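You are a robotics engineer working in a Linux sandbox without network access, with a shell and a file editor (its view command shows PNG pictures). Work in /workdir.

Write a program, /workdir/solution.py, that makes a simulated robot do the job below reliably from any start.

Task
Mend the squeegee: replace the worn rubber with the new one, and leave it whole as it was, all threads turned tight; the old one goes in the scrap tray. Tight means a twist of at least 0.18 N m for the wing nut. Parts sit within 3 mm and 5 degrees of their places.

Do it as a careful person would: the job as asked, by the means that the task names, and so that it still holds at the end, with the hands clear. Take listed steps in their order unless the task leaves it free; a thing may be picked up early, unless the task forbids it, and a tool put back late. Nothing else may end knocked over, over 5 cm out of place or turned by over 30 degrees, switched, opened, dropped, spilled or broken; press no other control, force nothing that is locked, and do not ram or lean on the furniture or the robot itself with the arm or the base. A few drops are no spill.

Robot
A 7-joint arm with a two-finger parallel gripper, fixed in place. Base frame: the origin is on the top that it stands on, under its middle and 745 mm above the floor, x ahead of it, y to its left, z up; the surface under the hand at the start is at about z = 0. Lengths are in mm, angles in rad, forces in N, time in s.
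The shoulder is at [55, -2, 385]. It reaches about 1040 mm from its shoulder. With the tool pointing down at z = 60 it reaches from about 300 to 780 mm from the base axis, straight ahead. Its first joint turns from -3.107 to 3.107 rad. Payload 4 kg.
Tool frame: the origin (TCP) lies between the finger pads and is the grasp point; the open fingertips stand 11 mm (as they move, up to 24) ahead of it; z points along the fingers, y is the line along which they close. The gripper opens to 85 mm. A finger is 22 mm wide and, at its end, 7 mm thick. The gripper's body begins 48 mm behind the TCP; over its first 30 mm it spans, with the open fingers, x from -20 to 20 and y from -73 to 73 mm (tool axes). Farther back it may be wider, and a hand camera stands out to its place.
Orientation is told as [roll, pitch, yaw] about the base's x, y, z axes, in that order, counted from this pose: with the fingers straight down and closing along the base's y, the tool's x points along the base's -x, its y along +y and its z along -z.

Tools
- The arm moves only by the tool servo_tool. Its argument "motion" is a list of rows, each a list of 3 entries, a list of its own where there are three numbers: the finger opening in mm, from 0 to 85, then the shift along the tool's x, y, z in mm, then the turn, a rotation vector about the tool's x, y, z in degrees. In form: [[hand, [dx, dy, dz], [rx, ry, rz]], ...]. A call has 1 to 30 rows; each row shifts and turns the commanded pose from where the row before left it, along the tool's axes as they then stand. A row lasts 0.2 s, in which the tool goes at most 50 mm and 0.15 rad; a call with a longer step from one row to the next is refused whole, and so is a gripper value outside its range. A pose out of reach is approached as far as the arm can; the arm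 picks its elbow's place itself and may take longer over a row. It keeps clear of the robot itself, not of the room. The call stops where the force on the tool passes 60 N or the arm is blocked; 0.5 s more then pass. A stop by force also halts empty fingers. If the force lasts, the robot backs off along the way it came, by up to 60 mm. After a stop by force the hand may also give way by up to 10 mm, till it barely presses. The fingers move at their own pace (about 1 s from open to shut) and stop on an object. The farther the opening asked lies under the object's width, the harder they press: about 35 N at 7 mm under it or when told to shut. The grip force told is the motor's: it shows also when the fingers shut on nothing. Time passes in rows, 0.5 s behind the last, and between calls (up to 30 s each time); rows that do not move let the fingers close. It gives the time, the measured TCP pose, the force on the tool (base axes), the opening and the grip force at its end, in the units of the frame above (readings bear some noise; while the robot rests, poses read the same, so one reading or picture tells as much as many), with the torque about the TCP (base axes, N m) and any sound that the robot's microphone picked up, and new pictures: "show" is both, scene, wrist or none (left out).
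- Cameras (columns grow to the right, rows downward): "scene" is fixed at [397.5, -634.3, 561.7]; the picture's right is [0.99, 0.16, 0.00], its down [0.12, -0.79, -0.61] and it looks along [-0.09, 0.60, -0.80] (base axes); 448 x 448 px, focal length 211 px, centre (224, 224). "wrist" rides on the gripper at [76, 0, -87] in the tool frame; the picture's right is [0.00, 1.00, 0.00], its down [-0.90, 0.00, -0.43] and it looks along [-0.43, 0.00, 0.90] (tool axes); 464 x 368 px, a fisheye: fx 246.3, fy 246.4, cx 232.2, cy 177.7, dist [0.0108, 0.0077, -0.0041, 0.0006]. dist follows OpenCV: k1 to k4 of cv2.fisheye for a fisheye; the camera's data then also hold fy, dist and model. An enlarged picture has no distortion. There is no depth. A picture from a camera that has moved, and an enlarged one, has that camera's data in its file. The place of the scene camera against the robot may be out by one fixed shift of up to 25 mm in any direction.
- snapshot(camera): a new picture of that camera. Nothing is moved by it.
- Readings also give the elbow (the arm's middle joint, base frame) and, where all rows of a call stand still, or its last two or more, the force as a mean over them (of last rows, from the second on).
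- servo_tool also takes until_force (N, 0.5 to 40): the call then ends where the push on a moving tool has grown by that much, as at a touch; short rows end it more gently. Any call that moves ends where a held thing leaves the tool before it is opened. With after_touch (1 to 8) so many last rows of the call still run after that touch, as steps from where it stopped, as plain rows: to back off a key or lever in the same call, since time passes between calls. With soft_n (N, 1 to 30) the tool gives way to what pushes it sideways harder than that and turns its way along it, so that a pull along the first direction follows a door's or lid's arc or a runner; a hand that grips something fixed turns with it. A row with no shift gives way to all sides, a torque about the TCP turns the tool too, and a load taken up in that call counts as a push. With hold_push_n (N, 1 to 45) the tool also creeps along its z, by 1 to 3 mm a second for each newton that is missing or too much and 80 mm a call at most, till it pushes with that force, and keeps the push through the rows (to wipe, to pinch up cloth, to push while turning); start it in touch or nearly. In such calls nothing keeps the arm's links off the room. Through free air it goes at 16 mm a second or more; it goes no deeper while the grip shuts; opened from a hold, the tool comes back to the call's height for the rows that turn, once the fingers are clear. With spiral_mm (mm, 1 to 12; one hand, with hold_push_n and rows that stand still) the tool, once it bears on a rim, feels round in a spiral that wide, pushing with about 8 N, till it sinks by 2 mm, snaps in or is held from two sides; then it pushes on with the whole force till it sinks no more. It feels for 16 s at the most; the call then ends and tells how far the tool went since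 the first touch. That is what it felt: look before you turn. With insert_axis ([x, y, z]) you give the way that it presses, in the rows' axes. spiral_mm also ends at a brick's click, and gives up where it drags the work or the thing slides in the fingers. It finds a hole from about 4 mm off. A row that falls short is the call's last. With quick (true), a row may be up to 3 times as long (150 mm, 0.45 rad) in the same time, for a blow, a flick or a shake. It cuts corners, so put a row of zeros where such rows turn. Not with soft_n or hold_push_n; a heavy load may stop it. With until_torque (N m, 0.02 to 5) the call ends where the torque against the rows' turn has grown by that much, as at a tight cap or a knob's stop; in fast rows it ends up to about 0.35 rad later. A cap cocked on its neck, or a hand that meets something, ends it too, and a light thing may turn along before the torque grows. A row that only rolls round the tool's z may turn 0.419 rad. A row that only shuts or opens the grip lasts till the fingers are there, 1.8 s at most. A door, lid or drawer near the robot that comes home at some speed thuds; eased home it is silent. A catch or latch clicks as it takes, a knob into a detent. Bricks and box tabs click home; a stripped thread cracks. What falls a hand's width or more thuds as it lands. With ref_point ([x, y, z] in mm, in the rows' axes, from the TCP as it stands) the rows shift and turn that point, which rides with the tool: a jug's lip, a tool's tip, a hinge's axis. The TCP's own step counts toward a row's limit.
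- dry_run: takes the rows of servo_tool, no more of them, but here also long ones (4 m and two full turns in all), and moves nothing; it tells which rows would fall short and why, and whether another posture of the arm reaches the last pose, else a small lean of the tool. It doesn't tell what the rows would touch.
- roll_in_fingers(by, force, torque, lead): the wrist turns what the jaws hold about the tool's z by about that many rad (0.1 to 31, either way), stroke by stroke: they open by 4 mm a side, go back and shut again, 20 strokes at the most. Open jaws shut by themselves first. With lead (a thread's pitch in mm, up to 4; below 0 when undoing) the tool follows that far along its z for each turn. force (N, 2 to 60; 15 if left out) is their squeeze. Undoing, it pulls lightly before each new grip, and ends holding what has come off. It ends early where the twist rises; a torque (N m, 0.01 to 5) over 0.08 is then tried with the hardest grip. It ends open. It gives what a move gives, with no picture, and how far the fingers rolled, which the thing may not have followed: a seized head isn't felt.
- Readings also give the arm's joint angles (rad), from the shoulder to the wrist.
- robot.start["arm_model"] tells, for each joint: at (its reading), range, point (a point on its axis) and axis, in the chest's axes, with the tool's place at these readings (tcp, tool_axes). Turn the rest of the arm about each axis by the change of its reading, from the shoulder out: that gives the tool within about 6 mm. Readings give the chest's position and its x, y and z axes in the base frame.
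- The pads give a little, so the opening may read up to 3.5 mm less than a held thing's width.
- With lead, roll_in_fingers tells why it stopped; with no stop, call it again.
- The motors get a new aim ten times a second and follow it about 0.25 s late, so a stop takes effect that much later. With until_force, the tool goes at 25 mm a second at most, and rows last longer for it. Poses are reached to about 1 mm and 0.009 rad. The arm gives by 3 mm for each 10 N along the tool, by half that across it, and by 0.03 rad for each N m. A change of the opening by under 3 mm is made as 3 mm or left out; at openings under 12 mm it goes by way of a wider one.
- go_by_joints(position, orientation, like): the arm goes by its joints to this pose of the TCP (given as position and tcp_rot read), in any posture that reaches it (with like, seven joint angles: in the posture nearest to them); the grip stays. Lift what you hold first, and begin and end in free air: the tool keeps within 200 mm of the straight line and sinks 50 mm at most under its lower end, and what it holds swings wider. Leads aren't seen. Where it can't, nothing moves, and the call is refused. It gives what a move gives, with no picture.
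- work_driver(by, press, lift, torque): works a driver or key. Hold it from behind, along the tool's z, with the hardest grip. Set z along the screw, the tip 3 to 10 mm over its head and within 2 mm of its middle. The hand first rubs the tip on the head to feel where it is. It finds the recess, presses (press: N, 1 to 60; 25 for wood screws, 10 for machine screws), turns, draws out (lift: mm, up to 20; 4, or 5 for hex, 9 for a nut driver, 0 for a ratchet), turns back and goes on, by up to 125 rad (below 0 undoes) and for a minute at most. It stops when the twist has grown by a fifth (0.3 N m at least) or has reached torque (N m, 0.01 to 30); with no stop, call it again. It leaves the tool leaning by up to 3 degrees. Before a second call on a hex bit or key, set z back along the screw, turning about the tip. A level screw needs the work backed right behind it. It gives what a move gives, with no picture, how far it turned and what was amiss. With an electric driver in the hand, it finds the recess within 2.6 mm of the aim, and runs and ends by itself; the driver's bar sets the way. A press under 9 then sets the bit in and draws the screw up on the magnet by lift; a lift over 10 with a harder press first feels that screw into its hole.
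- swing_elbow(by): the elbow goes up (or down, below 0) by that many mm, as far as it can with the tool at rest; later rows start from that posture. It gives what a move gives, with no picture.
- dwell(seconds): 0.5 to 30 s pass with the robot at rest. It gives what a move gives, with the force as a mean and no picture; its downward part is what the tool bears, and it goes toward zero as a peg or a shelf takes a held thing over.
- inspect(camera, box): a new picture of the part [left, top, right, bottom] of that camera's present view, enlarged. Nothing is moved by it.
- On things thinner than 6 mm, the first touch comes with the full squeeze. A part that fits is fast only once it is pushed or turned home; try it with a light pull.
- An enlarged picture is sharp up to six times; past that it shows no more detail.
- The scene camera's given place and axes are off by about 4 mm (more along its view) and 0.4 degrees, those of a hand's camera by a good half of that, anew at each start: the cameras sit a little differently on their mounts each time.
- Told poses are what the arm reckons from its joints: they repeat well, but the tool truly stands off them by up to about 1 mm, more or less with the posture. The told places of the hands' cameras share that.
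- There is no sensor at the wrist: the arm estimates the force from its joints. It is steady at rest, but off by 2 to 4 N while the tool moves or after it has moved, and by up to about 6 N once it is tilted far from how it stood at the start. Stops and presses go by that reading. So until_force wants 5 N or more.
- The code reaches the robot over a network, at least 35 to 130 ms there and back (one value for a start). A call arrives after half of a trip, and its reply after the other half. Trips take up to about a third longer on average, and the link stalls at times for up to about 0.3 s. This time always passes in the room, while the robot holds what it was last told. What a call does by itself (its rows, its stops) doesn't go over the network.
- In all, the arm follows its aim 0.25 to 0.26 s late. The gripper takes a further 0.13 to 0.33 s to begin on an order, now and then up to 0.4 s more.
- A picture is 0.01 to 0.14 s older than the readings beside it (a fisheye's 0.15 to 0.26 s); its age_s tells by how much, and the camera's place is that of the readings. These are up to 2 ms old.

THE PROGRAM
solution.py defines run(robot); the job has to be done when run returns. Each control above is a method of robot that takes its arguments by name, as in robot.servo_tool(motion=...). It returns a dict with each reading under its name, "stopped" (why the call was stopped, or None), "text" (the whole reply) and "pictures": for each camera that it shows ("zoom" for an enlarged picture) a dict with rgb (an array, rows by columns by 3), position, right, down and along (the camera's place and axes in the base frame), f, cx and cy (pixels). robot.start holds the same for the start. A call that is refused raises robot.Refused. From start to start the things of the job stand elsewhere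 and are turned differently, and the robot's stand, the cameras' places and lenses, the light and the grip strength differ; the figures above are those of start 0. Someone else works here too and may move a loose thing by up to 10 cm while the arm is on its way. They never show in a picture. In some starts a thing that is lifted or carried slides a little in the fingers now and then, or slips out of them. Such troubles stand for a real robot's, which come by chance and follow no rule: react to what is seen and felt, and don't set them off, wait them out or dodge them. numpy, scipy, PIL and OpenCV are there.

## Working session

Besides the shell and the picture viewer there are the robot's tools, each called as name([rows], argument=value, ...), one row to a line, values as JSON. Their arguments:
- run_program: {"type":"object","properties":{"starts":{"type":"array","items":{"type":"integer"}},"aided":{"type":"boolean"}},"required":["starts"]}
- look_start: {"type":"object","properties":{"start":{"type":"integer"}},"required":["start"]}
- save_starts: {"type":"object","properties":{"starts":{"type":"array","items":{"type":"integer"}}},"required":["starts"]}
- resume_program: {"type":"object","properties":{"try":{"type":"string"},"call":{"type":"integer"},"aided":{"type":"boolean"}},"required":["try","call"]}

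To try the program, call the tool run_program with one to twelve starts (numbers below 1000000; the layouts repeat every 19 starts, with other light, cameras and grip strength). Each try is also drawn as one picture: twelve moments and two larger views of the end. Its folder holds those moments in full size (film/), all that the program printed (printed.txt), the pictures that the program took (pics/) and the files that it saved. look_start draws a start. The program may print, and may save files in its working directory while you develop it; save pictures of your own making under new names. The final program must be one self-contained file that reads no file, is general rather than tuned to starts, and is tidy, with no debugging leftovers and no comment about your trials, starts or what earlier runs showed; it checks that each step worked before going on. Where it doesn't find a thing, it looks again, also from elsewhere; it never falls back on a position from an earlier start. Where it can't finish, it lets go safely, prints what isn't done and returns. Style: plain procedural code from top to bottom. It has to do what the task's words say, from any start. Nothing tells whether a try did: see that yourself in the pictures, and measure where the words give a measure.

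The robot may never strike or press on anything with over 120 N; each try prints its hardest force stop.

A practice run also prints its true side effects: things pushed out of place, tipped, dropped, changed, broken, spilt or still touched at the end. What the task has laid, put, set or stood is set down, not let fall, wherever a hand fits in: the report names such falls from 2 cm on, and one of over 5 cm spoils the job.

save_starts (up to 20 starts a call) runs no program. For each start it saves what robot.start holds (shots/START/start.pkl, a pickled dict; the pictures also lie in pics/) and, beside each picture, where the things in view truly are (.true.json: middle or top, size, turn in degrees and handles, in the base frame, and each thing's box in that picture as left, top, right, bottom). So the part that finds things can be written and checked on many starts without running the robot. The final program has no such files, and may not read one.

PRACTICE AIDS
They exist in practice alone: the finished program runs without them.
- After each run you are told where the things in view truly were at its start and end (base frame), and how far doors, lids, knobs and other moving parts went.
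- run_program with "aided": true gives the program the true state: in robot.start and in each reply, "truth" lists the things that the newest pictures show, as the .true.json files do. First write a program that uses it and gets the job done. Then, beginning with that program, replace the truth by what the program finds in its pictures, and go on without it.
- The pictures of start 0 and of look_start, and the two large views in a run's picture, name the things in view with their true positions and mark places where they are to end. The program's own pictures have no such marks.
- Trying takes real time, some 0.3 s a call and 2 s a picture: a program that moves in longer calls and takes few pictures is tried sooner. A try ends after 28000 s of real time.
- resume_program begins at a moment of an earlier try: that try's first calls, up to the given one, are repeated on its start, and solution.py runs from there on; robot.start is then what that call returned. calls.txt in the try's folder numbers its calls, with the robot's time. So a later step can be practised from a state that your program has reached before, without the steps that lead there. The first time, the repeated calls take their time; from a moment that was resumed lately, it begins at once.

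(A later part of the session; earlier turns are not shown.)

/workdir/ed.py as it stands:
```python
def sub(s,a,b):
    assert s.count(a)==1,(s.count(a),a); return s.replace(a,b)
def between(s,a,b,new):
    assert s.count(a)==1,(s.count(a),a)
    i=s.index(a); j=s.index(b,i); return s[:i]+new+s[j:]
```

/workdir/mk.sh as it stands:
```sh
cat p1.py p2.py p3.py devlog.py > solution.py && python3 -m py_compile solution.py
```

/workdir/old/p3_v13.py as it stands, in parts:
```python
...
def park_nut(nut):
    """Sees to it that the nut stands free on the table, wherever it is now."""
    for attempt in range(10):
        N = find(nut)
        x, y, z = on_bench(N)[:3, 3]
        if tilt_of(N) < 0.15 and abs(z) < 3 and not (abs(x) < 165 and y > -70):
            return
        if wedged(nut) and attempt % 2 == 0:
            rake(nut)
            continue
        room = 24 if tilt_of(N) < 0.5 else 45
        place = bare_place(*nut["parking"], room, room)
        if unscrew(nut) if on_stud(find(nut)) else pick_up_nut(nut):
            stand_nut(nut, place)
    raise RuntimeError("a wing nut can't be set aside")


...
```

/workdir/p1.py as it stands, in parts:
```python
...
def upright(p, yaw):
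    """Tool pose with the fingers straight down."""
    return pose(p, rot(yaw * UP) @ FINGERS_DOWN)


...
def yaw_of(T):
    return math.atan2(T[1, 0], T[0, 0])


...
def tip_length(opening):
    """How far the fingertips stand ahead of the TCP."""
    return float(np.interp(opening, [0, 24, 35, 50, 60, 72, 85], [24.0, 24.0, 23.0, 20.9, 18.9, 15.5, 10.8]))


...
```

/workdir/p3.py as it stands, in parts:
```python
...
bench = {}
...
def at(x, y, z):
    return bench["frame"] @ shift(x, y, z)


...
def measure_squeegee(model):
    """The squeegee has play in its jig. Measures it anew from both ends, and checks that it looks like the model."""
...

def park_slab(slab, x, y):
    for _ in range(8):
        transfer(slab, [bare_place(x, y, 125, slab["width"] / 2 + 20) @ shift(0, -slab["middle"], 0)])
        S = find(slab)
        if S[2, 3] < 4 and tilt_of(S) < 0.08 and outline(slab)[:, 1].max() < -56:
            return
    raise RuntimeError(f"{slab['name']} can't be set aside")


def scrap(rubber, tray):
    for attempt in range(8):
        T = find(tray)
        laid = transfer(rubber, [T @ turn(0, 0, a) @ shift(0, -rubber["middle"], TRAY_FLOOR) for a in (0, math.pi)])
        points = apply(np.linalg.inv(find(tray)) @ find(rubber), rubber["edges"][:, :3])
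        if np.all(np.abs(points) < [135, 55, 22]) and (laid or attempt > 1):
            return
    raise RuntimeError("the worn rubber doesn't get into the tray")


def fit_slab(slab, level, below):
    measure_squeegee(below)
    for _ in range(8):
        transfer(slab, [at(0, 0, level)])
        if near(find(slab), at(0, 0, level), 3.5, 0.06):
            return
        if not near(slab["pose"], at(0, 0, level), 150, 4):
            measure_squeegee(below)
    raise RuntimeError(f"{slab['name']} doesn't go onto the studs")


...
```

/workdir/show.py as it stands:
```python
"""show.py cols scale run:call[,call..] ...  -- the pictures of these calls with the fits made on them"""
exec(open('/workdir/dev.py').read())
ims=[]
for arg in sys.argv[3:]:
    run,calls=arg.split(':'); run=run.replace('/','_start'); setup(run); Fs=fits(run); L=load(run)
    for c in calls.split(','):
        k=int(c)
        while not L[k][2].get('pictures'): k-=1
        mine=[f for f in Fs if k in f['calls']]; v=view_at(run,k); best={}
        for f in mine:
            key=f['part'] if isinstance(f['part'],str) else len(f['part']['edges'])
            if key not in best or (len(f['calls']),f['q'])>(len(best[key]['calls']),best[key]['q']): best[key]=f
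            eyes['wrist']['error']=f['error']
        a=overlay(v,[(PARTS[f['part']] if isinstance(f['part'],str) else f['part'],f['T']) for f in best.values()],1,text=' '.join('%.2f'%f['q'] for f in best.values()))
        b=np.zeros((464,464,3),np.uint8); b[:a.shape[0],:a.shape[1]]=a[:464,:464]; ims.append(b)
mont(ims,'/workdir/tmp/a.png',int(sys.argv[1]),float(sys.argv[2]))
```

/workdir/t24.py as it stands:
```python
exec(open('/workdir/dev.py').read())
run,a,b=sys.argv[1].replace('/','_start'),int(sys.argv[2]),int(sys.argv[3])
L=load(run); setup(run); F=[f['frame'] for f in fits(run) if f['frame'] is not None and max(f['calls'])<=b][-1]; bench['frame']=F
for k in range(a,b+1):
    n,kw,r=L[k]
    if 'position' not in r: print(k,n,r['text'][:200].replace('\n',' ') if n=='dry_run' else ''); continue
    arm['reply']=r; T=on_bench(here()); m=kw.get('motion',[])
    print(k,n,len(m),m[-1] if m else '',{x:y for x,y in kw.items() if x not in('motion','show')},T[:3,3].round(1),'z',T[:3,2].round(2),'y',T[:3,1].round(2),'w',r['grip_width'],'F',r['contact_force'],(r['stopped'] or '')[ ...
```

```bash
cd /workdir; for d in 033_start787 034_start788 035_start790 036_start793; do echo "== $d"; cut -c1-170 runs/$d/notes.txt | grep -v bare_place; done
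```

```text
== 033_start787
4 639 > transfer the clamp bar (<96.0 -174.0 0.0 y-0.0 t0.0>)
13 651  study the clamp bar = (0.47 <-7.5 -48.3 0.0 y177.9 t0.0>) err [2.8, -1.3, -6.0] yaw -0 tilt 90
13 651  SEARCH the clamp bar <-1.8 -36.0 0.0 y-2.9 t0.0>
19 661  candidate <-4.0 -47.7 22.3 y173.8 t98.5>
31 677  study the clamp bar = (0.0 <-25.3 -38.3 24.7 y171.7 t107.7>) err [21.7, -5.8, 10.9] yaw -6 tilt 90
31 677  candidate <-9.4 -56.2 35.0 y175.9 t97.1>
43 689  study the clamp bar = (0.88 <-3.8 -42.7 13.2 y179.0 t94.4>) err [-0.8, -1.0, 0.7] yaw 1 tilt 90
43 689  > rake the clamp bar
46 696      STOP row 14: touch () p [494.6, 287.6, 47.3] F [0.3, -0.8, 1.3] Tz 0.12 w 0.0 j [0.6, 1.0, -0.0, 1.6, 0.0, 0.6, -0.6]
48 703  rake = True
48 703 transfer = False
54 710 study the clamp bar = (0.0 <-3.1 -56.3 -1.2 y-0.8 t106.9>) err [-0.7, 0.4, -8.9] yaw -2 tilt 180
54 710 SEARCH the clamp bar <-3.8 -62.2 13.2 y-1.0 t94.4>
57 715 candidate <-3.5 -60.3 1.1 y-179.1 t8.4>
63 726 study the clamp bar = (0.92 <-3.3 -61.7 0.0 y1.0 t0.0>) err [-0.5, 0.0, 0.0] yaw -0 tilt 180
66 732 > transfer the clamp bar (<96.0 -174.0 0.0 y-0.0 t0.0>)
75 743  study the clamp bar = (0.92 <-3.4 -61.4 0.0 y1.1 t0.0>) err [-0.3, -0.2, 0.0] yaw 0 tilt 180
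75 743  > rake the clamp bar
78 749      STOP row 13: touch () p [493.4, 296.2, 35.5] F [-1.2, 0.8, -0.5] Tz 0.13 w 0.0 j [0.6, 1.0, -0.1, 1.6, 0.1, 0.6, -0.7]
80 757  rake = True
80 757 transfer = False
86 762 study the clamp bar = (0.9 <-4.1 -85.0 0.0 y179.5 t0.0>) err [0.4, 0.4, 0.0] yaw 0 tilt 180
== 034_start788
4 745 > transfer the clamp bar (<96.0 -174.0 0.0 y-0.0 t0.0>)
19 761  study the clamp bar = (0.27 <5.0 -51.7 58.2 y179.1 t12.6>) err [-7.3, 5.3, 52.1] yaw 1 tilt 90
19 761  SEARCH the clamp bar <11.0 -35.1 33.0 y4.0 t0.0>
22 766  candidate <14.3 -62.3 40.5 y-1.6 t84.8>
34 781  study the clamp bar = (0.94 <11.6 -51.0 13.0 y-2.2 t92.7>) err [0.5, 0.1, 0.7] yaw -0 tilt 90
34 781  > rake the clamp bar
37 787      STOP row 12: touch () p [421.9, -244.7, 47.6] F [-1.3, -0.4, 0.1] Tz -0.02 w 0.0 j [-0.6, 0.9, -0.0, 1.9, 0.1, 0.4, 0.6]
39 794  rake = True
39 794 transfer = False
45 800 study the clamp bar = (0.0 <16.9 -63.6 2.4 y-0.2 t103.6>) err [5.0, -4.3, -5.1] yaw 0 tilt 0
45 800 SEARCH the clamp bar <11.6 -70.5 13.0 y-2.2 t92.7>
48 804 candidate <13.1 -64.7 1.3 y179.5 t7.7>
54 814 study the clamp bar = (0.94 <12.4 -65.3 0.0 y-0.2 t0.0>) err [0.5, -0.2, 0.0] yaw 0 tilt 0
57 820 > transfer the clamp bar (<96.0 -174.0 0.0 y-0.0 t0.0>)
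66 830  study the clamp bar = (0.92 <12.9 -65.3 0.0 y-0.3 t0.0>) err [1.0, -0.3, 0.0] yaw -0 tilt 0
69 833      STOP row 5: touch () p [424.5, -250.4, 46.0] F [-1.9, -0.5, 0.2] Tz -0.08 w 35.1 j [-0.6, 0.9, -0.0, 1.9, 0.0, 0.4, 0.6]
72 838  take the clamp bar = False ([-0.61, 0.46, 47.0] lean 0.0 roll 0.6 p [423.8, -250.0, 91.6] F [-0.6, -0.4, -0.5] Tz -0.18 w 35.6 j [-0.6, 0.8, -0.0, 1.9, 0.0, 0.5, 
72 838 transfer = False
78 843 study the clamp bar = (0.92 <12.9 -65.3 0.0 y-0.3 t0.0>) err [1.0, -0.2, 0.0] yaw -0 tilt 0
81 849 > transfer the clamp bar (<96.0 -174.0 0.0 y-0.0 t0.0>)
90 859  study the clamp bar = (0.91 <12.8 -65.4 0.0 y-0.3 t0.0>) err [0.9, -0.4, 0.0] yaw -0 tilt 0
95 868  take the clamp bar = True ([45.51, -0.16, 26.0] lean 0.0 roll 0.55 p [469.4, -250.1, 26.1] F [1.7, 0.4, 0.6] Tz -0.25 w 24.0 j [-0.6, 1.0, -0.0, 1.7, 0.0, 0.4, 0.
96 868     STOP row 6: the held thing left the tool () p [469.2, -250.1, 65.0] F [-0.3, -0.8, 0.3] Tz -0.08 w 0.0 j [-0.6, 0.9, -0.0, 1.7, 0.0, 0.5, 0.5]
98 872  LOST the clamp bar <12.6 -65.0 0.0 y-0.3 t0.0>
98 872 transfer = False
104 878 study the clamp bar = (0.93 <13.6 -66.3 0.0 y-179.2 t0.0>) err [0.7, -0.2, 0.0] yaw 0 tilt 0
107 884 > transfer the clamp bar (<96.0 -174.0 0.0 y-0.0 t0.0>)
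116 894  study the clamp bar = (0.91 <14.1 -66.4 0.0 y0.7 t0.0>) err [1.2, -0.3, 0.0] yaw -0 tilt 0
121 904  take the clamp bar = True ([-44.2, -0.58, 26.2] lean 0.0 roll 0.69 p [381.0, -252.6, 26.3] F [-1.3, -0.2, 3.3] Tz -0.07 w 24.0 j [-0.7, 0.9, -0.0, 2.0, 0.1, 0.2,
125 909   check_hold the clamp bar = True (0.87 [0.04, -1.06, 1.75, 0.22, -0.27, 0.38] err [0.5, 0.3, 0.5] yaw -0 tilt 0)
128 911       STOP row 29: touch () p [463.9, -358.6, 26.3] F [-0.3, 0.2, -0.3] Tz 0.14 w 24.0 j [-0.7, 1.0, -0.0, 1.5, 0.1, 0.6, 0.7]
128 918   lower <52.0 -173.3 25.6 y-0.3 t179.7> = 0.74 p [463.9, -358.6, 26.3] F [-0.3, 0.2, -0.3] Tz 0.14 w 24.0 j [-0.7, 1.0, -0.0, 1.5, 0.1, 0.6, 0.7]
128 918  set_down the clamp bar = True
130 920 transfer = True
136 925 study the clamp bar = (0.93 <96.2 -174.3 0.0 y-179.9 t0.0>) err [0.7, 0.1, 0.0] yaw 0 tilt 0
== 035_start790
4 788 > transfer the clamp bar (<96.0 -174.0 0.0 y-0.0 t0.0>)
13 797  study the clamp bar = (0.89 <-17.1 -69.3 0.0 y167.4 t0.0>) err [0.6, 0.2, 0.0] yaw 0 tilt 180
13 797  > rake the clamp bar
16 802      STOP row 12: touch () p [355.7, 343.5, 35.6] F [-1.9, 1.6, 3.1] Tz -0.16 w 0.0 j [0.8, 0.9, -0.1, 1.8, 0.2, 0.4, 0.5]
18 810  rake = True
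18 810 transfer = False
24 814 study the clamp bar = (0.91 <-26.8 -89.8 0.0 y168.4 t0.0>) err [1.1, -0.4, 0.0] yaw 1 tilt 180
== 036_start793
7 1432 measure_squeegee model = None (0.82 [409.56, -235.47] 0.13)
7 1432 > transfer the new rubber (<0.0 0.0 24.0 y-0.0 t0.0>)
16 1444  study the new rubber = (0.27 <-12.3 -31.7 24.0 y-1.6 t0.0>) 
16 1444  SEARCH the new rubber <-1.4 -20.0 33.0 y0.0 t0.0>
19 1449  candidate <-8.2 -43.1 23.6 y-2.4 t12.7>
31 1464  study the new rubber = (0.79 <-12.9 -34.4 -0.0 y0.1 t0.0>) 
31 1464  > shove the new rubber
36 1478  shove = True
36 1478 transfer = False
42 1483 study the new rubber = (0.88 <-48.2 -39.5 -0.0 y-3.1 t0.0>) 
42 1483 > transfer the new rubber (<0.0 0.0 24.0 y-0.0 t0.0>)
51 1496  study the new rubber = (0.86 <-48.2 -39.4 -0.0 y-3.1 t0.0>) 
51 1496  > shove the new rubber
56 1511  shove = True
56 1511 transfer = False
62 1518 study the new rubber = (0.82 <-17.4 -46.1 -0.0 y-0.8 t0.0>) 
62 1518 > transfer the new rubber (<0.0 0.0 24.0 y-0.0 t0.0>)
71 1531  study the new rubber = (0.82 <-17.7 -45.7 -0.0 y-0.7 t0.0>) 
71 1531  > shove the new rubber
76 1546  shove = True
76 1546 transfer = False
82 1553 study the new rubber = (0.82 <12.7 -50.0 -0.0 y1.9 t0.0>) 
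82 1553 > transfer the new rubber (<0.0 0.0 24.0 y-0.0 t0.0>)
91 1566  study the new rubber = (0.83 <12.4 -49.9 -0.0 y2.0 t0.0>) 
95 1571      STOP row 8: touch () p [422.4, -297.0, 28.4] F [-0.2, 0.9, 1.3] Tz 0.01 w 61.1 j [-0.8, 1.0, -0.1, 1.8, 0.2, 0.4, 0.5]
98 1576  take the new rubber = False ([0.06, -11.46, 29.4] lean 0.0 roll 0.72 p [422.5, -296.1, 74.3] F [0.6, 1.6, 0.0] Tz 0.06 w 60.8 j [-0.8, 0.9, -0.1, 1.8, 0.2, 0.5, 
98 1576 transfer = False
104 1581 study the new rubber = (0.81 <12.5 -49.7 -0.0 y1.9 t0.0>) 
104 1581 > transfer the new rubber (<0.0 0.0 24.0 y-0.0 t0.0>)
113 1594  study the new rubber = (0.81 <12.3 -49.8 -0.0 y2.0 t0.0>) 
118 1603  take the new rubber = True ([-44.66, -11.81, 22.9] lean 0.0 roll 0.79 p [377.8, -297.8, 23.1] F [-0.1, 0.7, 0.0] Tz 0.02 w 48.0 j [-0.8, 0.9, -0.1, 1.9, 0.2, 0.
122 1607   check_hold the new rubber = True (0.97 [0.63, -1.33, -0.58, 0.37, 0.05, -0.03] )
125 1615   lower <-45.6 -10.3 47.0 y0.2 t179.7> = -0.2 p [364.0, -245.3, 46.8] F [0.7, 0.7, 3.7] Tz 0.15 w 48.0 j [-0.7, 0.9, -0.1, 2.0, 0.2, 0.2, 0.5]
125 1615  slide_on_studs the new rubber = True
127 1618 transfer = True
133 1624 study the new rubber = (0.63 <0.2 0.2 24.0 y0.2 t0.0>) 
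```

```bash
cd /workdir && mv trial.py old/trial_resume2.py && python3 - <<'EOF'
from ed import *
s=open('p3.py').read()
s=sub(s,'''def park_slab(slab, x, y):
    for _ in range(8):''','''def park_slab(slab, x, y):
    for _ in range(10):''')
s=sub(s,'''    for attempt in range(8):''','''    for attempt in range(10):''')
s=sub(s,'''    measure_squeegee(below)
    for _ in range(8):''','''    measure_squeegee(below)
    for _ in range(10):''')
open('p3.py','w').write(s)
EOF
sh mk.sh; ls trial.py; awk 'length>136{print FILENAME": "FNR": "length}' p1.py p2.py p3.py; grep -l "in_reach" runs/0[23]*/notes.txt | head -3; python3 -m pyflakes <(cat p1.py p2.py p3.py) 2>&1 | head; cp p2.py old/p2_v37.py; cp p3.py old/p3_v37.py; python3 -c "print([(s,s%19) for s in range(950,969)])"
```

```text
p3.py: 648: 143
runs/021_start576/notes.txt
runs/027_start785/notes.txt
python3.13: No module named pyflakes
[(950, 0), (951, 1), (952, 2), (953, 3), (954, 4), (955, 5), (956, 6), (957, 7), (958, 8), (959, 9), (960, 10), (961, 11), (962, 12), (963, 13), (964, 14), (965, 15), (966, 16), (967, 17), (968, 18)]ls: cannot access 'trial.py': No such file or directory
```

run_program(starts=[950,951,952,953,954,955,956,957,958,959])

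```text
start 950: the program ran to its end; ended at 1287 s after 673 calls; force stops 0; side effects: none; picture: runs/037_start950/film.png
truly, at the start (base frame, mm): new rubber middle [48.0, -285.0, 14.0], turned -118.0 degrees; clamp bar middle [360.0, -235.0, 39.0], turned 0.0 degrees; wing nut middle [285.0, -235.0, 54.0], turned 0.0 degrees; wing nut middle [360.0, -235.0, 54.0], turned 0.0 degrees; wing nut middle [435.0, -235.0, 54.0], turned 0.0 degrees; worn rubber middle [360.0, -246.0, 29.0], turned 0.0 degrees; scrap top [680.0, -235.0, 4.0], turned 0.0 degrees; leaflet middle [380.0, 82.0, 133.0], turned 8.0 degrees; squeegee handle middle [360.0, -200.0, 34.0], turned 0.0 degrees; scrap tray middle [680.0, -235.0, 13.0], turned 0.0 degrees
truly, at the end (base frame, mm): new rubber middle [361.0, -246.0, 28.0], turned 0.0 degrees; clamp bar middle [361.0, -234.0, 39.0], turned 0.0 degrees; wing nut middle [286.0, -235.0, 54.0], turned 58.0 degrees; wing nut middle [361.0, -234.0, 54.0], turned 44.0 degrees; wing nut middle [436.0, -234.0, 54.0], turned 76.0 degrees; worn rubber middle [679.0, -233.0, 9.0], turned 0.0 degrees; scrap top [680.0, -235.0, 4.0], turned 0.0 degrees; squeegee handle middle [361.0, -199.0, 34.0], turned 0.0 degrees; leaflet middle [380.0, 82.0, 133.0], turned 8.0 degrees; scrap tray middle [680.0, -235.0, 13.0], turned 0.0 degrees; wooden rest middle [0.0, -192.0, 8.0], turned 7.0 degrees
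A wing nut is tight at 0.39 N m.
A wing nut is tight at 0.48 N m.
A wing nut is tight at 0.36 N m.
The squeegee is mended.

start 951: the program ran to its end; ended at 1328 s after 706 calls; force stops 0; side effects: none; picture: runs/037_start951/film.png
truly, at the start (base frame, mm): new rubber middle [179.0, 306.0, 21.0], turned 1.0 degrees; clamp bar middle [460.0, 215.0, 39.0], turned 0.0 degrees; wing nut middle [535.0, 215.0, 54.0], turned 0.0 degrees; worn rubber middle [460.0, 204.0, 29.0], turned 0.0 degrees; scrap top [780.0, 215.0, 4.0], turned 0.0 degrees; wooden rest middle [179.0, 306.0, 8.0], turned 1.0 degrees; squeegee handle middle [460.0, 250.0, 34.0], turned 0.0 degrees; leaflet middle [543.0, 459.0, 133.0], turned -2.0 degrees
truly, at the end (base frame, mm): new rubber middle [459.0, 205.0, 28.0], turned 0.0 degrees; clamp bar middle [459.0, 216.0, 39.0], turned 0.0 degrees; wing nut middle [384.0, 216.0, 54.0], turned 138.0 degrees; wing nut middle [459.0, 215.0, 54.0], turned 134.0 degrees; wing nut middle [534.0, 215.0, 54.0], turned 126.0 degrees; worn rubber middle [780.0, 217.0, 9.0], turned 0.0 degrees; scrap top [780.0, 215.0, 4.0], turned 0.0 degrees; squeegee handle middle [459.0, 251.0, 34.0], turned 0.0 degrees; leaflet middle [543.0, 459.0, 133.0], turned -2.0 degrees; wooden rest middle [178.0, 306.0, 8.0], turned 1.0 degrees; scrap tray middle [780.0, 215.0, 13.0], turned 0.0 degrees
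A wing nut is tight at 0.43 N m.
A wing nut is tight at 0.36 N m.
A wing nut is tight at 0.38 N m.
The squeegee is mended.

start 952: the program ran to its end; ended at 1342 s after 709 calls; force stops 0; side effects: none; picture: runs/037_start952/film.png
truly, at the start (base frame, mm): new rubber middle [200.0, 301.0, 14.0], turned 91.0 degrees; clamp bar middle [360.0, 215.0, 39.0], turned 0.0 degrees; wing nut middle [285.0, 215.0, 54.0], turned 0.0 degrees; wing nut middle [360.0, 215.0, 54.0], turned 0.0 degrees; wing nut middle [435.0, 215.0, 54.0], turned 0.0 degrees; worn rubber middle [360.0, 204.0, 29.0], turned 0.0 degrees; scrap top [680.0, 215.0, 4.0], turned 0.0 degrees; scrap tray middle [680.0, 215.0, 13.0], turned 0.0 degrees; squeegee handle middle [360.0, 250.0, 34.0], turned 0.0 degrees
truly, at the end (base frame, mm): new rubber middle [359.0, 204.0, 28.0], turned 0.0 degrees; clamp bar middle [359.0, 215.0, 39.0], turned 0.0 degrees; wing nut middle [284.0, 215.0, 54.0], turned 146.0 degrees; wing nut middle [359.0, 215.0, 54.0], turned 144.0 degrees; wing nut middle [434.0, 214.0, 54.0], turned 135.0 degrees; worn rubber middle [680.0, 218.0, 9.0], turned 1.0 degrees; scrap top [681.0, 215.0, 4.0], turned 0.0 degrees; squeegee handle middle [360.0, 250.0, 34.0], turned 0.0 degrees; leaflet middle [481.0, 485.0, 133.0], turned 6.0 degrees; wooden rest middle [40.0, 194.0, 8.0], turned 0.0 degrees; scrap tray middle [681.0, 215.0, 13.0], turned 0.0 degrees
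Lost hold of the clamp bar.
A wing nut is tight at 0.38 N m.
A wing nut is tight at 0.34 N m.
A wing nut is tight at 0.42 N m.
The squeegee is mended.

start 953: the program ran to its end; ended at 1299 s after 669 calls; force stops 0; side effects: none; picture: runs/037_start953/film.png
truly, at the start (base frame, mm): new rubber middle [318.0, -381.0, 5.0], turned -173.0 degrees; clamp bar middle [460.0, -135.0, 39.0], turned 0.0 degrees; wing nut middle [385.0, -135.0, 54.0], turned 0.0 degrees; wing nut middle [460.0, -135.0, 54.0], turned 0.0 degrees; wing nut middle [535.0, -135.0, 54.0], turned 0.0 degrees; worn rubber middle [460.0, -146.0, 29.0], turned 0.0 degrees; scrap top [780.0, -135.0, 4.0], turned 0.0 degrees; leaflet middle [379.0, 186.0, 133.0], turned -3.0 degrees; squeegee handle middle [460.0, -100.0, 34.0], turned 0.0 degrees; scrap tray middle [780.0, -135.0, 13.0], turned 0.0 degrees
truly, at the end (base frame, mm): new rubber middle [460.0, -145.0, 28.0], turned -1.0 degrees; clamp bar middle [460.0, -135.0, 39.0], turned -1.0 degrees; wing nut middle [384.0, -135.0, 54.0], turned 84.0 degrees; wing nut middle [459.0, -135.0, 54.0], turned 85.0 degrees; wing nut middle [534.0, -136.0, 54.0], turned 86.0 degrees; worn rubber middle [781.0, -132.0, 9.0], turned 0.0 degrees; scrap top [780.0, -135.0, 4.0], turned 0.0 degrees; squeegee handle middle [460.0, -100.0, 34.0], turned 0.0 degrees; wooden rest middle [306.0, -265.0, 8.0], turned -31.0 degrees; leaflet middle [379.0, 186.0, 133.0], turned -3.0 degrees; scrap tray middle [780.0, -135.0, 13.0], turned 0.0 degrees
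A wing nut is tight at 0.40 N m.
A wing nut is tight at 0.36 N m.
A wing nut is tight at 0.45 N m.
The squeegee is mended.

start 954: the program ran to its end; ended at 1377 s after 743 calls; force stops 0; side effects: none; picture: runs/037_start954/film.png
truly, at the start (base frame, mm): new rubber middle [215.0, 236.0, 14.0], turned 80.0 degrees; clamp bar middle [460.0, 215.0, 39.0], turned 0.0 degrees; wing nut middle [385.0, 215.0, 54.0], turned 0.0 degrees; wing nut middle [460.0, 215.0, 54.0], turned 0.0 degrees; wing nut middle [535.0, 215.0, 54.0], turned 0.0 degrees; worn rubber middle [460.0, 204.0, 29.0], turned 0.0 degrees; scrap top [780.0, 215.0, 4.0], turned 0.0 degrees; squeegee handle middle [460.0, 250.0, 34.0], turned 0.0 degrees; scrap tray middle [780.0, 215.0, 13.0], turned 0.0 degrees
truly, at the end (base frame, mm): new rubber middle [459.0, 204.0, 28.0], turned 0.0 degrees; clamp bar middle [459.0, 215.0, 39.0], turned 0.0 degrees; wing nut middle [384.0, 215.0, 54.0], turned 141.0 degrees; wing nut middle [459.0, 215.0, 54.0], turned 132.0 degrees; wing nut middle [534.0, 215.0, 54.0], turned 123.0 degrees; worn rubber middle [780.0, 217.0, 9.0], turned 1.0 degrees; scrap top [780.0, 215.0, 4.0], turned 0.0 degrees; squeegee handle middle [459.0, 251.0, 34.0], turned 0.0 degrees; leaflet middle [451.0, 559.0, 133.0], turned 2.0 degrees; scrap tray middle [780.0, 215.0, 13.0], turned 0.0 degrees; wooden rest middle [89.0, 182.0, 8.0], turned -6.0 degrees
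A wing nut is tight at 0.36 N m.
A wing nut is tight at 0.37 N m.
A wing nut is tight at 0.36 N m.
The squeegee is mended.

start 955: the program ran to its end; ended at 1360 s after 687 calls; force stops 0; side effects: none; picture: runs/037_start955/film.png
truly, at the start (base frame, mm): new rubber middle [294.0, 277.0, 14.0], turned -81.0 degrees; clamp bar middle [460.0, 215.0, 39.0], turned 0.0 degrees; wing nut middle [385.0, 215.0, 54.0], turned 0.0 degrees; wing nut middle [460.0, 215.0, 54.0], turned 0.0 degrees; wing nut middle [535.0, 215.0, 54.0], turned 0.0 degrees; worn rubber middle [460.0, 204.0, 29.0], turned 0.0 degrees; scrap top [780.0, 215.0, 4.0], turned 0.0 degrees; squeegee handle middle [460.0, 250.0, 34.0], turned 0.0 degrees; leaflet middle [546.0, 528.0, 133.0], turned 5.0 degrees
truly, at the end (base frame, mm): new rubber middle [460.0, 204.0, 28.0], turned 0.0 degrees; clamp bar middle [460.0, 215.0, 39.0], turned -1.0 degrees; wing nut middle [385.0, 215.0, 54.0], turned 140.0 degrees; wing nut middle [460.0, 215.0, 54.0], turned 128.0 degrees; wing nut middle [535.0, 214.0, 54.0], turned 123.0 degrees; worn rubber middle [780.0, 217.0, 9.0], turned 0.0 degrees; scrap top [780.0, 215.0, 4.0], turned 0.0 degrees; squeegee handle middle [460.0, 250.0, 34.0], turned 0.0 degrees; leaflet middle [546.0, 528.0, 133.0], turned 5.0 degrees; scrap tray middle [780.0, 215.0, 13.0], turned 0.0 degrees; wooden rest middle [140.0, 194.0, 8.0], turned 0.0 degrees
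A wing nut is tight at 0.35 N m.
A wing nut is tight at 0.44 N m.
A wing nut is tight at 0.56 N m.
The squeegee is mended.

start 956: the program ran to its end; ended at 1284 s after 665 calls; force stops 0; side effects: none; picture: runs/037_start956/film.png
truly, at the start (base frame, mm): new rubber middle [105.0, 243.0, 21.0], turned 4.0 degrees; clamp bar middle [460.0, 215.0, 39.0], turned 0.0 degrees; wing nut middle [535.0, 215.0, 54.0], turned 0.0 degrees; worn rubber middle [460.0, 204.0, 29.0], turned 0.0 degrees; scrap top [780.0, 215.0, 4.0], turned 0.0 degrees; leaflet middle [417.0, 443.0, 133.0], turned 7.0 degrees; wooden rest middle [105.0, 243.0, 8.0], turned 4.0 degrees
truly, at the end (base frame, mm): new rubber middle [460.0, 205.0, 28.0], turned 0.0 degrees; clamp bar middle [460.0, 216.0, 39.0], turned 0.0 degrees; wing nut middle [385.0, 216.0, 54.0], turned 133.0 degrees; wing nut middle [460.0, 216.0, 54.0], turned 133.0 degrees; wing nut middle [535.0, 216.0, 54.0], turned 129.0 degrees; worn rubber middle [780.0, 218.0, 9.0], turned 0.0 degrees; scrap top [780.0, 215.0, 4.0], turned 0.0 degrees; squeegee handle middle [460.0, 251.0, 34.0], turned 0.0 degrees; leaflet middle [417.0, 443.0, 133.0], turned 7.0 degrees; scrap tray middle [780.0, 215.0, 13.0], turned 0.0 degrees; wooden rest middle [105.0, 243.0, 8.0], turned 5.0 degrees
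A wing nut is tight at 0.47 N m.
A wing nut is tight at 0.39 N m.
A wing nut is tight at 0.39 N m.
The squeegee is mended.

start 957: the program ran to its end; ended at 1331 s after 659 calls; force stops 0; side effects: none; picture: runs/037_start957/film.png
truly, at the start (base frame, mm): new rubber middle [243.0, -351.0, 5.0], turned 165.0 degrees; clamp bar middle [460.0, -235.0, 39.0], turned 0.0 degrees; wing nut middle [385.0, -235.0, 54.0], turned 0.0 degrees; wing nut middle [460.0, -235.0, 54.0], turned 0.0 degrees; wing nut middle [535.0, -235.0, 54.0], turned 0.0 degrees; worn rubber middle [460.0, -246.0, 29.0], turned 0.0 degrees; scrap top [780.0, -235.0, 4.0], turned 0.0 degrees; leaflet middle [454.0, 69.0, 133.0], turned -13.0 degrees; squeegee handle middle [460.0, -200.0, 34.0], turned 0.0 degrees
truly, at the end (base frame, mm): new rubber middle [460.0, -246.0, 28.0], turned 0.0 degrees; clamp bar middle [460.0, -235.0, 39.0], turned 0.0 degrees; wing nut middle [385.0, -234.0, 54.0], turned 67.0 degrees; wing nut middle [460.0, -235.0, 54.0], turned 70.0 degrees; wing nut middle [535.0, -235.0, 54.0], turned 77.0 degrees; worn rubber middle [781.0, -234.0, 9.0], turned 0.0 degrees; scrap top [780.0, -235.0, 4.0], turned 0.0 degrees; squeegee handle middle [460.0, -199.0, 34.0], turned 0.0 degrees; leaflet middle [454.0, 69.0, 133.0], turned -13.0 degrees; scrap tray middle [780.0, -235.0, 13.0], turned 0.0 degrees; wooden rest middle [140.0, -256.0, 8.0], turned 0.0 degrees
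A wing nut is tight at 0.35 N m.
A wing nut is tight at 0.35 N m.
A wing nut is tight at 0.36 N m.
The squeegee is mended.

start 958: the program ran to its end; ended at 1368 s after 709 calls; force stops 0; side effects: none; picture: runs/037_start958/film.png
truly, at the start (base frame, mm): new rubber middle [828.0, 259.0, 21.0], turned -160.0 degrees; clamp bar middle [490.0, 235.0, 39.0], turned -180.0 degrees; wing nut middle [565.0, 235.0, 54.0], turned -180.0 degrees; wing nut middle [490.0, 235.0, 54.0], turned -180.0 degrees; wing nut middle [415.0, 235.0, 54.0], turned -180.0 degrees; worn rubber middle [490.0, 246.0, 29.0], turned -180.0 degrees; scrap top [170.0, 235.0, 4.0], turned 180.0 degrees; squeegee handle middle [490.0, 200.0, 34.0], turned -180.0 degrees; leaflet middle [538.0, -99.0, 133.0], turned -176.0 degrees; scrap tray middle [170.0, 235.0, 13.0], turned 180.0 degrees
truly, at the end (base frame, mm): new rubber middle [490.0, 246.0, 28.0], turned 179.0 degrees; clamp bar middle [489.0, 235.0, 39.0], turned 180.0 degrees; wing nut middle [565.0, 235.0, 54.0], turned -50.0 degrees; wing nut middle [490.0, 235.0, 54.0], turned 125.0 degrees; wing nut middle [415.0, 235.0, 54.0], turned -46.0 degrees; worn rubber middle [168.0, 234.0, 9.0], turned -179.0 degrees; scrap top [170.0, 235.0, 4.0], turned 180.0 degrees; squeegee handle middle [490.0, 199.0, 34.0], turned 180.0 degrees; leaflet middle [538.0, -99.0, 133.0], turned -176.0 degrees; scrap tray middle [170.0, 235.0, 13.0], turned 180.0 degrees; wooden rest middle [828.0, 260.0, 8.0], turned -160.0 degrees
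A wing nut is tight at 0.39 N m.
A wing nut is tight at 0.36 N m.
A wing nut is tight at 0.39 N m.
The squeegee is mended.

start 959: the program ran to its end; ended at 1330 s after 720 calls; force stops 0; side effects: none; picture: runs/037_start959/film.png
truly, at the start (base frame, mm): new rubber middle [187.0, -309.0, 21.0], turned -10.0 degrees; clamp bar middle [410.0, -185.0, 39.0], turned 0.0 degrees; wing nut middle [335.0, -185.0, 54.0], turned 0.0 degrees; wing nut middle [410.0, -185.0, 54.0], turned 0.0 degrees; wing nut middle [485.0, -185.0, 54.0], turned 0.0 degrees; worn rubber middle [410.0, -196.0, 29.0], turned 0.0 degrees; scrap top [730.0, -185.0, 4.0], turned 0.0 degrees; wooden rest middle [187.0, -309.0, 8.0], turned -10.0 degrees; squeegee handle middle [410.0, -150.0, 34.0], turned 0.0 degrees
truly, at the end (base frame, mm): new rubber middle [410.0, -196.0, 28.0], turned 0.0 degrees; clamp bar middle [410.0, -184.0, 39.0], turned -1.0 degrees; wing nut middle [335.0, -185.0, 54.0], turned 73.0 degrees; wing nut middle [410.0, -185.0, 54.0], turned 76.0 degrees; wing nut middle [485.0, -185.0, 54.0], turned 79.0 degrees; worn rubber middle [731.0, -184.0, 9.0], turned 0.0 degrees; scrap top [730.0, -185.0, 4.0], turned 0.0 degrees; squeegee handle middle [410.0, -149.0, 34.0], turned 0.0 degrees; leaflet middle [447.0, 101.0, 133.0], turned 4.0 degrees; wooden rest middle [187.0, -309.0, 8.0], turned -10.0 degrees; scrap tray middle [730.0, -185.0, 13.0], turned 0.0 degrees
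Missed the clamp bar.
A wing nut is tight at 0.34 N m.
A wing nut is tight at 0.42 N m.
A wing nut is tight at 0.39 N m.
The squeegee is mended.
```

```bash
cd /workdir; for s in 950 951 952 953 954 955 956 957 958 959; do echo "== $s"; grep -nE "LOST|SEARCH|= False|rake|shove|SWING|untangle|REACH|thud|crack" runs/037_start$s/notes.txt | grep -v "comes_tight" | cut -c1-200; done; sed -n 648p p3.py
```

```text
== 950
== 951
== 952
104:306 606  LOST the clamp bar <-0.5 -1.2 33.0 y-0.0 t0.0>
105:306 606 transfer = False
== 953
== 954
== 955
== 956
123:371 702   in_reach <-310.4 33.4 38.9 y4.1 t179.0> = False
124:372 702   in_reach <-320.3 32.7 40.9 y3.8 t166.3> = False
125:373 702   in_reach <-308.7 33.5 39.7 y4.0 t175.4> = False
== 957
== 958
177:513 979   SEARCH a wing nut <99.9 -103.9 -0.0 y-59.1 t0.0>
== 959
137:423 777  take the clamp bar = False ([0.22, -0.45, 36.4] lean 0.0 roll 0.68 p [505.7, -360.1, 82.1] F [1.5, -0.6, -1.6] Tz -0.06 w 35.3 j [-0.8, 1.0, -0.3, 1.4, 0.4, 0.8, 0.4])
138:423 777 transfer = False
            yield 70 + back + rise, upright(at(x, y - back, low[2] + rise + tip_length(48))[:3, 3], yaw_of(bench["frame"]) + side), 48, (7, 40)
```

View /workdir/runs/037_start952/film.png

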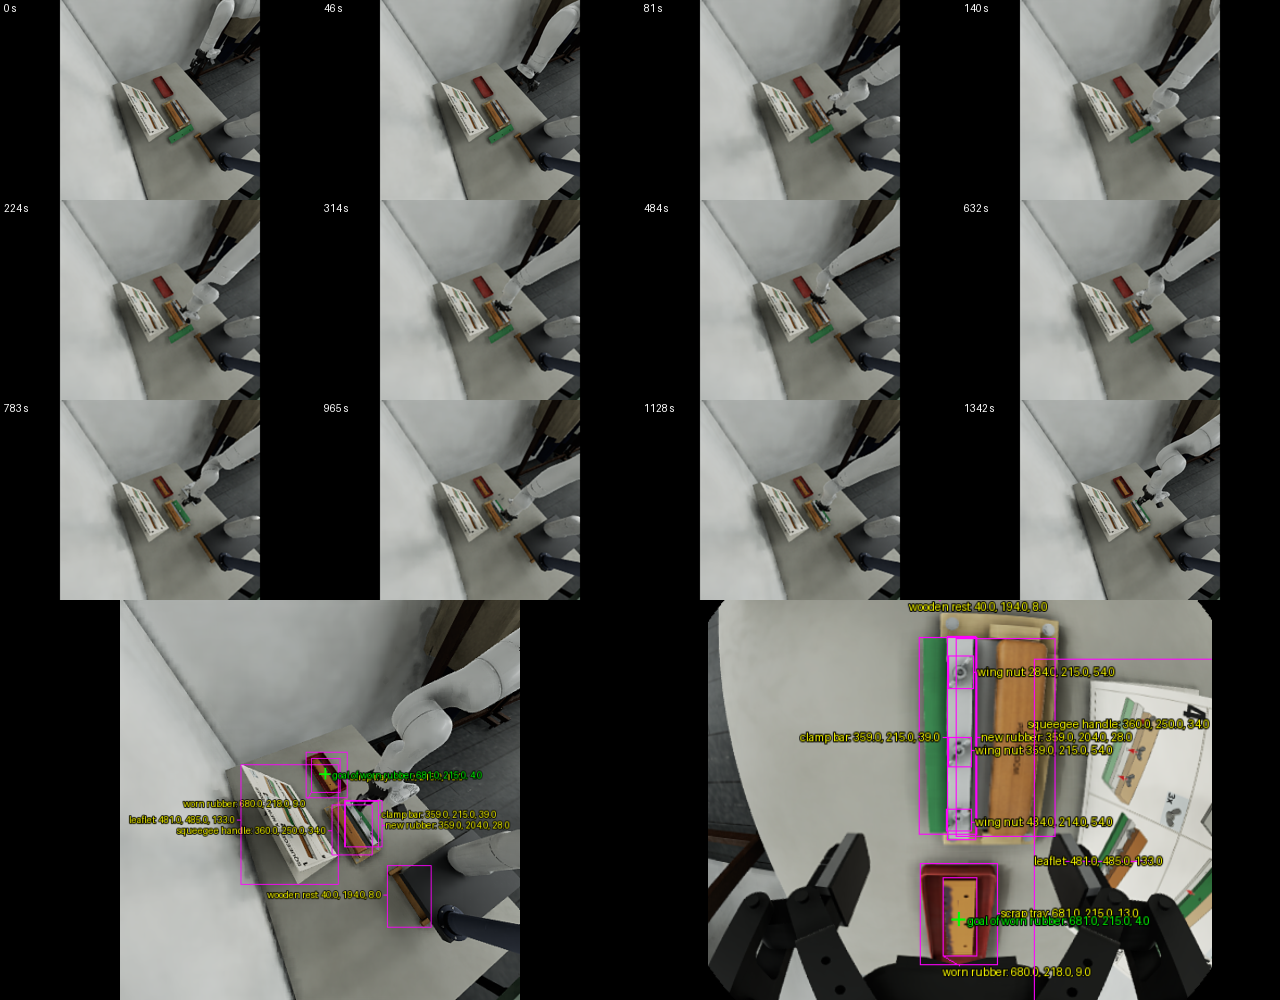

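```bash
cd /workdir && sed -n 132,146p runs/037_start959/notes.txt | cut -c1-220; python3 t24.py 037/959 418 424; sed -n 172,184p runs/037_start958/notes.txt | cut -c1-200; sed -n 99,110p runs/037_start952/notes.txt | cut -c1-200; python3 show.py 3 1 037/958:510,513,522
```

```text
407 755 measure_squeegee model = None (0.72 [410.59, -186.43] -0.02)
407 755 > transfer the clamp bar (<0.0 0.0 33.0 y-0.0 t0.0>)
410 760  bare_place -90 = <-90.0 -252.0 0.0 y-0.0 t0.0>
416 767  study the clamp bar = (0.85 <95.5 -173.9 0.0 y0.0 t0.0>) 
420 772      STOP row 6: touch () p [506.1, -360.8, 35.5] F [0.7, -0.5, -0.4] Tz 0.12 w 35.3 j [-0.8, 1.1, -0.3, 1.4, 0.4, 0.7, 0.4]
423 777  take the clamp bar = False ([0.22, -0.45, 36.4] lean 0.0 roll 0.68 p [505.7, -360.1, 82.1] F [1.5, -0.6, -1.6] Tz -0.06 w 35.3 j [-0.8, 1.0, -0.3, 1.4, 0.4, 0.8, 0.4])
423 777 transfer = False
441 793 study the clamp bar = (0.84 <11.4 -143.2 0.0 y0.3 t0.0>) 
441 793 > transfer the clamp bar (<0.0 0.0 33.0 y-0.0 t0.0>)
444 799  bare_place -90 = <-90.0 -231.0 -0.0 y-0.0 t0.0>
450 806  study the clamp bar = (0.86 <11.4 -143.2 0.0 y-179.7 t0.0>) 
455 815  take the clamp bar = True ([0.46, 0.23, 25.6] lean 0.0 roll 0.74 p [422.2, -329.7, 25.5] F [2.0, -0.6, 1.1] Tz -0.05 w 24.1 j [-0.9, 1.0, -0.2, 1.7, 0.4, 0.5, 0.4])
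459 820   check_hold the clamp bar = True (0.95 [0.71, -0.27, 0.88, 0.14, 0.09, 0.0] )
462 828   lower <-0.4 0.4 57.5 y-0.1 t179.8> = 0.98 p [410.5, -185.7, 58.5] F [0.6, 0.0, 6.4] Tz -0.01 w 24.1 j [-0.6, 0.8, -0.1, 2.0, 0.4, 0.3, 0.1]
462 828  slide_on_studs the clamp bar = True
418 servo_tool 3 [35.0, [-0.0, -0.0, 26.4], [-0.0, 0.0, -0.0]] {} [  95.9 -174.    61.6] z [ 0.  0. -1.] y [-0. -1. -0.] w 35.3 F [1.5, -1.1, 0.0]  
419 servo_tool 5 [35.0, [-0.1, -0.0, 4.4], [-0.0, -0.0, 0.0]] {'until_force': 9} [  95.5 -173.9   39.8] z [ 0.  0. -1.] y [-0. -1. -0.] w 35.3 F [2.2, -1.1, 0.1]  
420 servo_tool 8 [35.0, [-0.0, -0.0, 1.8], [0.0, -0.0, 0.0]] {'until_force': 7} [  95.6 -174.3   35.5] z [-0.  0. -1.] y [ 0. -1. -0.] w 35.3 F [0.7, -0.5, -0.4] stopped in row 6: the force on the tool  
421 servo_tool 1 [35.0, [0.0, 0.0, -1.0], [0.0, -0.0, -0.0]] {} [  95.7 -174.3   36.4] z [-0. -0. -1.] y [ 0. -1.  0.] w 35.3 F [1.3, -0.4, -0.7]  
422 servo_tool 1 [35.0, [0.0, 0.0, 0.0], [0.0, 0.0, 0.0]] {} [  95.7 -174.4   36.5] z [-0. -0. -1.] y [ 0. -1.  0.] w 35.3 F [1.3, -0.5, -0.7]  
423 servo_tool 3 [35.0, [-0.0, 0.0, -15.0], [0.0, 0.0, 0.0]] {} [  95.2 -173.6   82.1] z [-0. -0. -1.] y [ 0. -1.  0.] w 35.3 F [1.5, -0.6, -1.6]  
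424 servo_tool 3 [85.0, [0.1, 29.9, -0.0], [0.0, 0.0, 0.1]] {} [  96.  -233.2  114.5] z [ 0. -0. -1.] y [ 0.01 -1.    0.  ] w 85.1 F [1.2, -0.1, 0.8]  
507 969  study a wing nut = (0.78 <-75.5 0.5 45.0 y-50.2 t0.0>) 
507 969 fit_nut = True
507 969 > fit_nut a wing nut 0.0
507 969  > park_nut a wing nut
513 979   study a wing nut = (0.17 <94.1 -89.5 -0.0 y-34.2 t0.0>) 
513 979   SEARCH a wing nut <99.9 -103.9 -0.0 y-59.1 t0.0>
516 986   candidate <68.1 -58.8 0.5 y121.5 t0.8>
522 994   study a wing nut = (0.77 <67.7 -58.2 -0.0 y121.3 t0.0>) 
525 1000   bare_place 100.0 = <99.0 -105.0 0.0 y0.0 t0.0>
531 1007   study a wing nut = (0.76 <67.8 -58.4 -0.0 y-58.7 t0.0>) 
536 1017    take a wing nut = True ([4.67, 0.4, 35.4] lean 0.2 roll -1.85 p [418.0, 298.3, 35.4] F [-0.8, 1.2, -0.6] Tz -0.04 w 3.5 j [0.8, 1.0, -0.0, 1.7, 0.4, 0.5, -2.2])
538 1019   pick_up_nut a wing nut = None
538 1019   > stand_nut a wing nut <99.0 -105.0 0.0 y0.0 t0.0>
289 583 > transfer the clamp bar (<96.0 -174.0 0.0 y-0.0 t0.0>)
292 586  bare_place -90 = <18.0 -180.0 0.0 y-0.0 t0.0>
298 593  study the clamp bar = (0.77 <-0.8 -0.6 33.0 y179.9 t0.0>) 
303 602  take the clamp bar = True ([-0.31, 0.69, 25.8] lean 0.0 roll -0.61 p [359.2, 214.1, 58.7] F [0.8, -0.4, 0.0] Tz 0.06 w 24.0 j [0.5, 0.8, -0.1, 2.1, 0.3, 0.2, -0.9])
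304 602     STOP row 4: the held thing left the tool () p [359.6, 213.7, 86.0] F [0.3, 0.1, -1.0] Tz -0.08 w 0.0 j [0.5, 0.7, -0.1, 2.1, 0.3, 0.3, -0.9]
306 606  LOST the clamp bar <-0.5 -1.2 33.0 y-0.0 t0.0>
306 606 transfer = False
312 611 study the clamp bar = (0.79 <-0.8 0.1 33.0 y180.0 t0.0>) 
315 617 bare_place 95 = <96.0 -174.0 0.0 y-0.0 t0.0>
315 617 > transfer the clamp bar (<96.0 -174.0 0.0 y-0.0 t0.0>)
318 620  bare_place -90 = <18.0 -180.0 0.0 y-0.0 t0.0>
324 627  study the clamp bar = (0.79 <-0.8 -0.0 33.0 y-0.1 t0.0>) 
```

View /workdir/tmp/a.png

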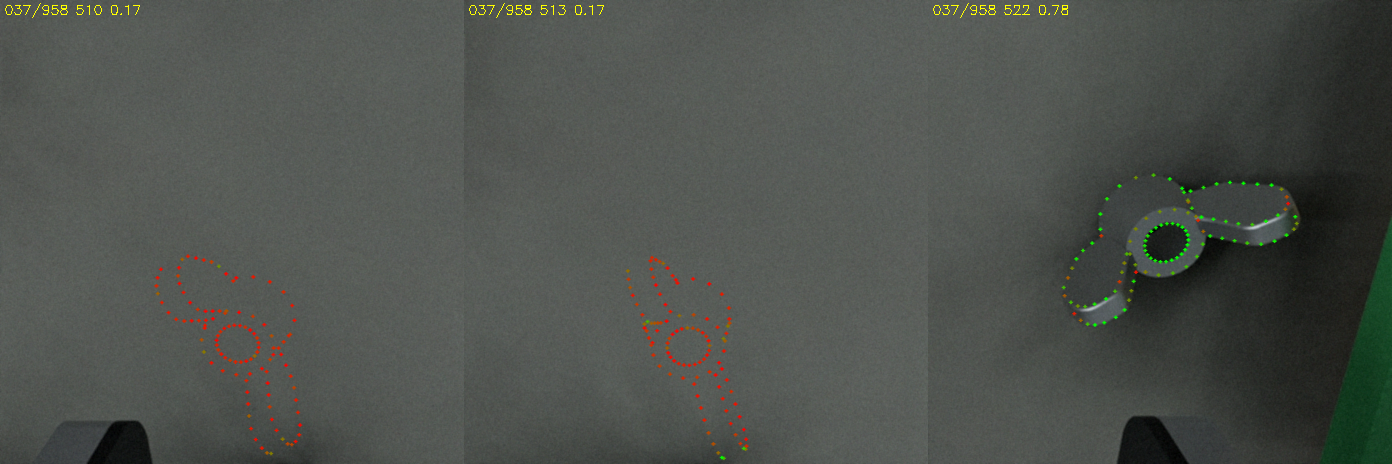

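```bash
cd /workdir && python3 - <<'EOF'
from ed import *
s=open('p3.py').read()
s=sub(s,'''            yield 70 + back + rise, upright(at(x, y - back, low[2] + rise + tip_length(48))[:3, 3], yaw_of(bench["frame"]) + side), 48, (7, 40)
''','''            pinch = upright(at(x, y - back, low[2] + rise + tip_length(48))[:3, 3], yaw_of(bench["frame"]) + side)
            yield 70 + back + rise, pinch, 48, (7, 40)
''')
open('p3.py','w').write(s)
EOF
cat p1.py p2.py p3.py > solution.py && python3 -m py_compile solution.py && cp solution.py old/final_v38.py; wc -l solution.py; awk 'length>136{print FNR": "length}' solution.py; grep -nE "open\(|pickle|truth|trial|/workdir|print\(" solution.py; grep -n "#" solution.py
python3 - <<'EOF'
import ast,re
src=open('/workdir/solution.py').read(); t=ast.parse(src)
names=[n.name for n in t.body if isinstance(n,ast.FunctionDef)]+[x.id for n in t.body if isinstance(n,ast.Assign) for tg in n.targets for x in ast.walk(tg) if isinstance(x,ast.Name)]
print('unused:',[n for n in names if len(re.findall(r'\b'+n+r'\b',src))<2])
for f in [n for n in t.body if isinstance(n,ast.FunctionDef)]:
    st={x.id for x in ast.walk(f) if isinstance(x,ast.Name) and isinstance(x.ctx,ast.Store)}|{a.arg for a in f.args.args}
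    ld={x.id for x in ast.walk(f) if isinstance(x,ast.Name) and isinstance(x.ctx,ast.Load)}
    u=st-ld-{'_'}
    if u: print(f.name,u)
import builtins
glob=set(names)|set(dir(builtins))|{'np','cv2','math','itertools','contextlib','least_squares','ConvexHull','Rotation'}
for f in [n for n in t.body if isinstance(n,ast.FunctionDef)]:
    st={x.id for x in ast.walk(f) if isinstance(x,ast.Name) and isinstance(x.ctx,ast.Store)}|{x.arg for x in ast.walk(f) if isinstance(x,ast.arg)}|{x.name for x in ast.walk(f) if isinstance(x,(ast.FunctionDef,ast.ExceptHandler))}
    ld={x.id for x in ast.walk(f) if isinstance(x,ast.Name) and isinstance(x.ctx,ast.Load)}
    if ld-st-glob: print('undefined',f.name,ld-st-glob)
EOF
```

```text
1479 solution.py
949:    print(f"Missed {thing['name']}.")
958:        print(f"Lost hold of {thing['name']}.")
1360:            print(f"A wing nut is tight at {borne:.2f} N m.")
1475:        print("The squeegee is mended.")
1477:        print(f"Stopped, because {trouble}. Not done: {', '.join(STEPS[done['steps']:])}.")
195:# Shapes. A shape has edge samples (point, direction, radius if it is the outline of something round, group),
196:# colour samples (point, colour) and convex solids (planes) that hide what lies behind them.
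344:# Seeing.
604:# Getting about. The bench's frame is the squeegee's: x along the bar, y toward the handle and the card behind it.
730:# Finding things. A thing is a shape with the pose where it was seen last.
922:# Taking and laying down. A held thing has its pose in the tool frame as "hold".
1157:# The wing nuts. The fingers take a nut by its wings, with the TCP at NUT_GRIP above its underside.
1160:FIRM_TWIST = 0.33  # N m: the 0.18 asked for, and room for the noise of the reading
1387:# The steps of the job.
unused: ['run']
```

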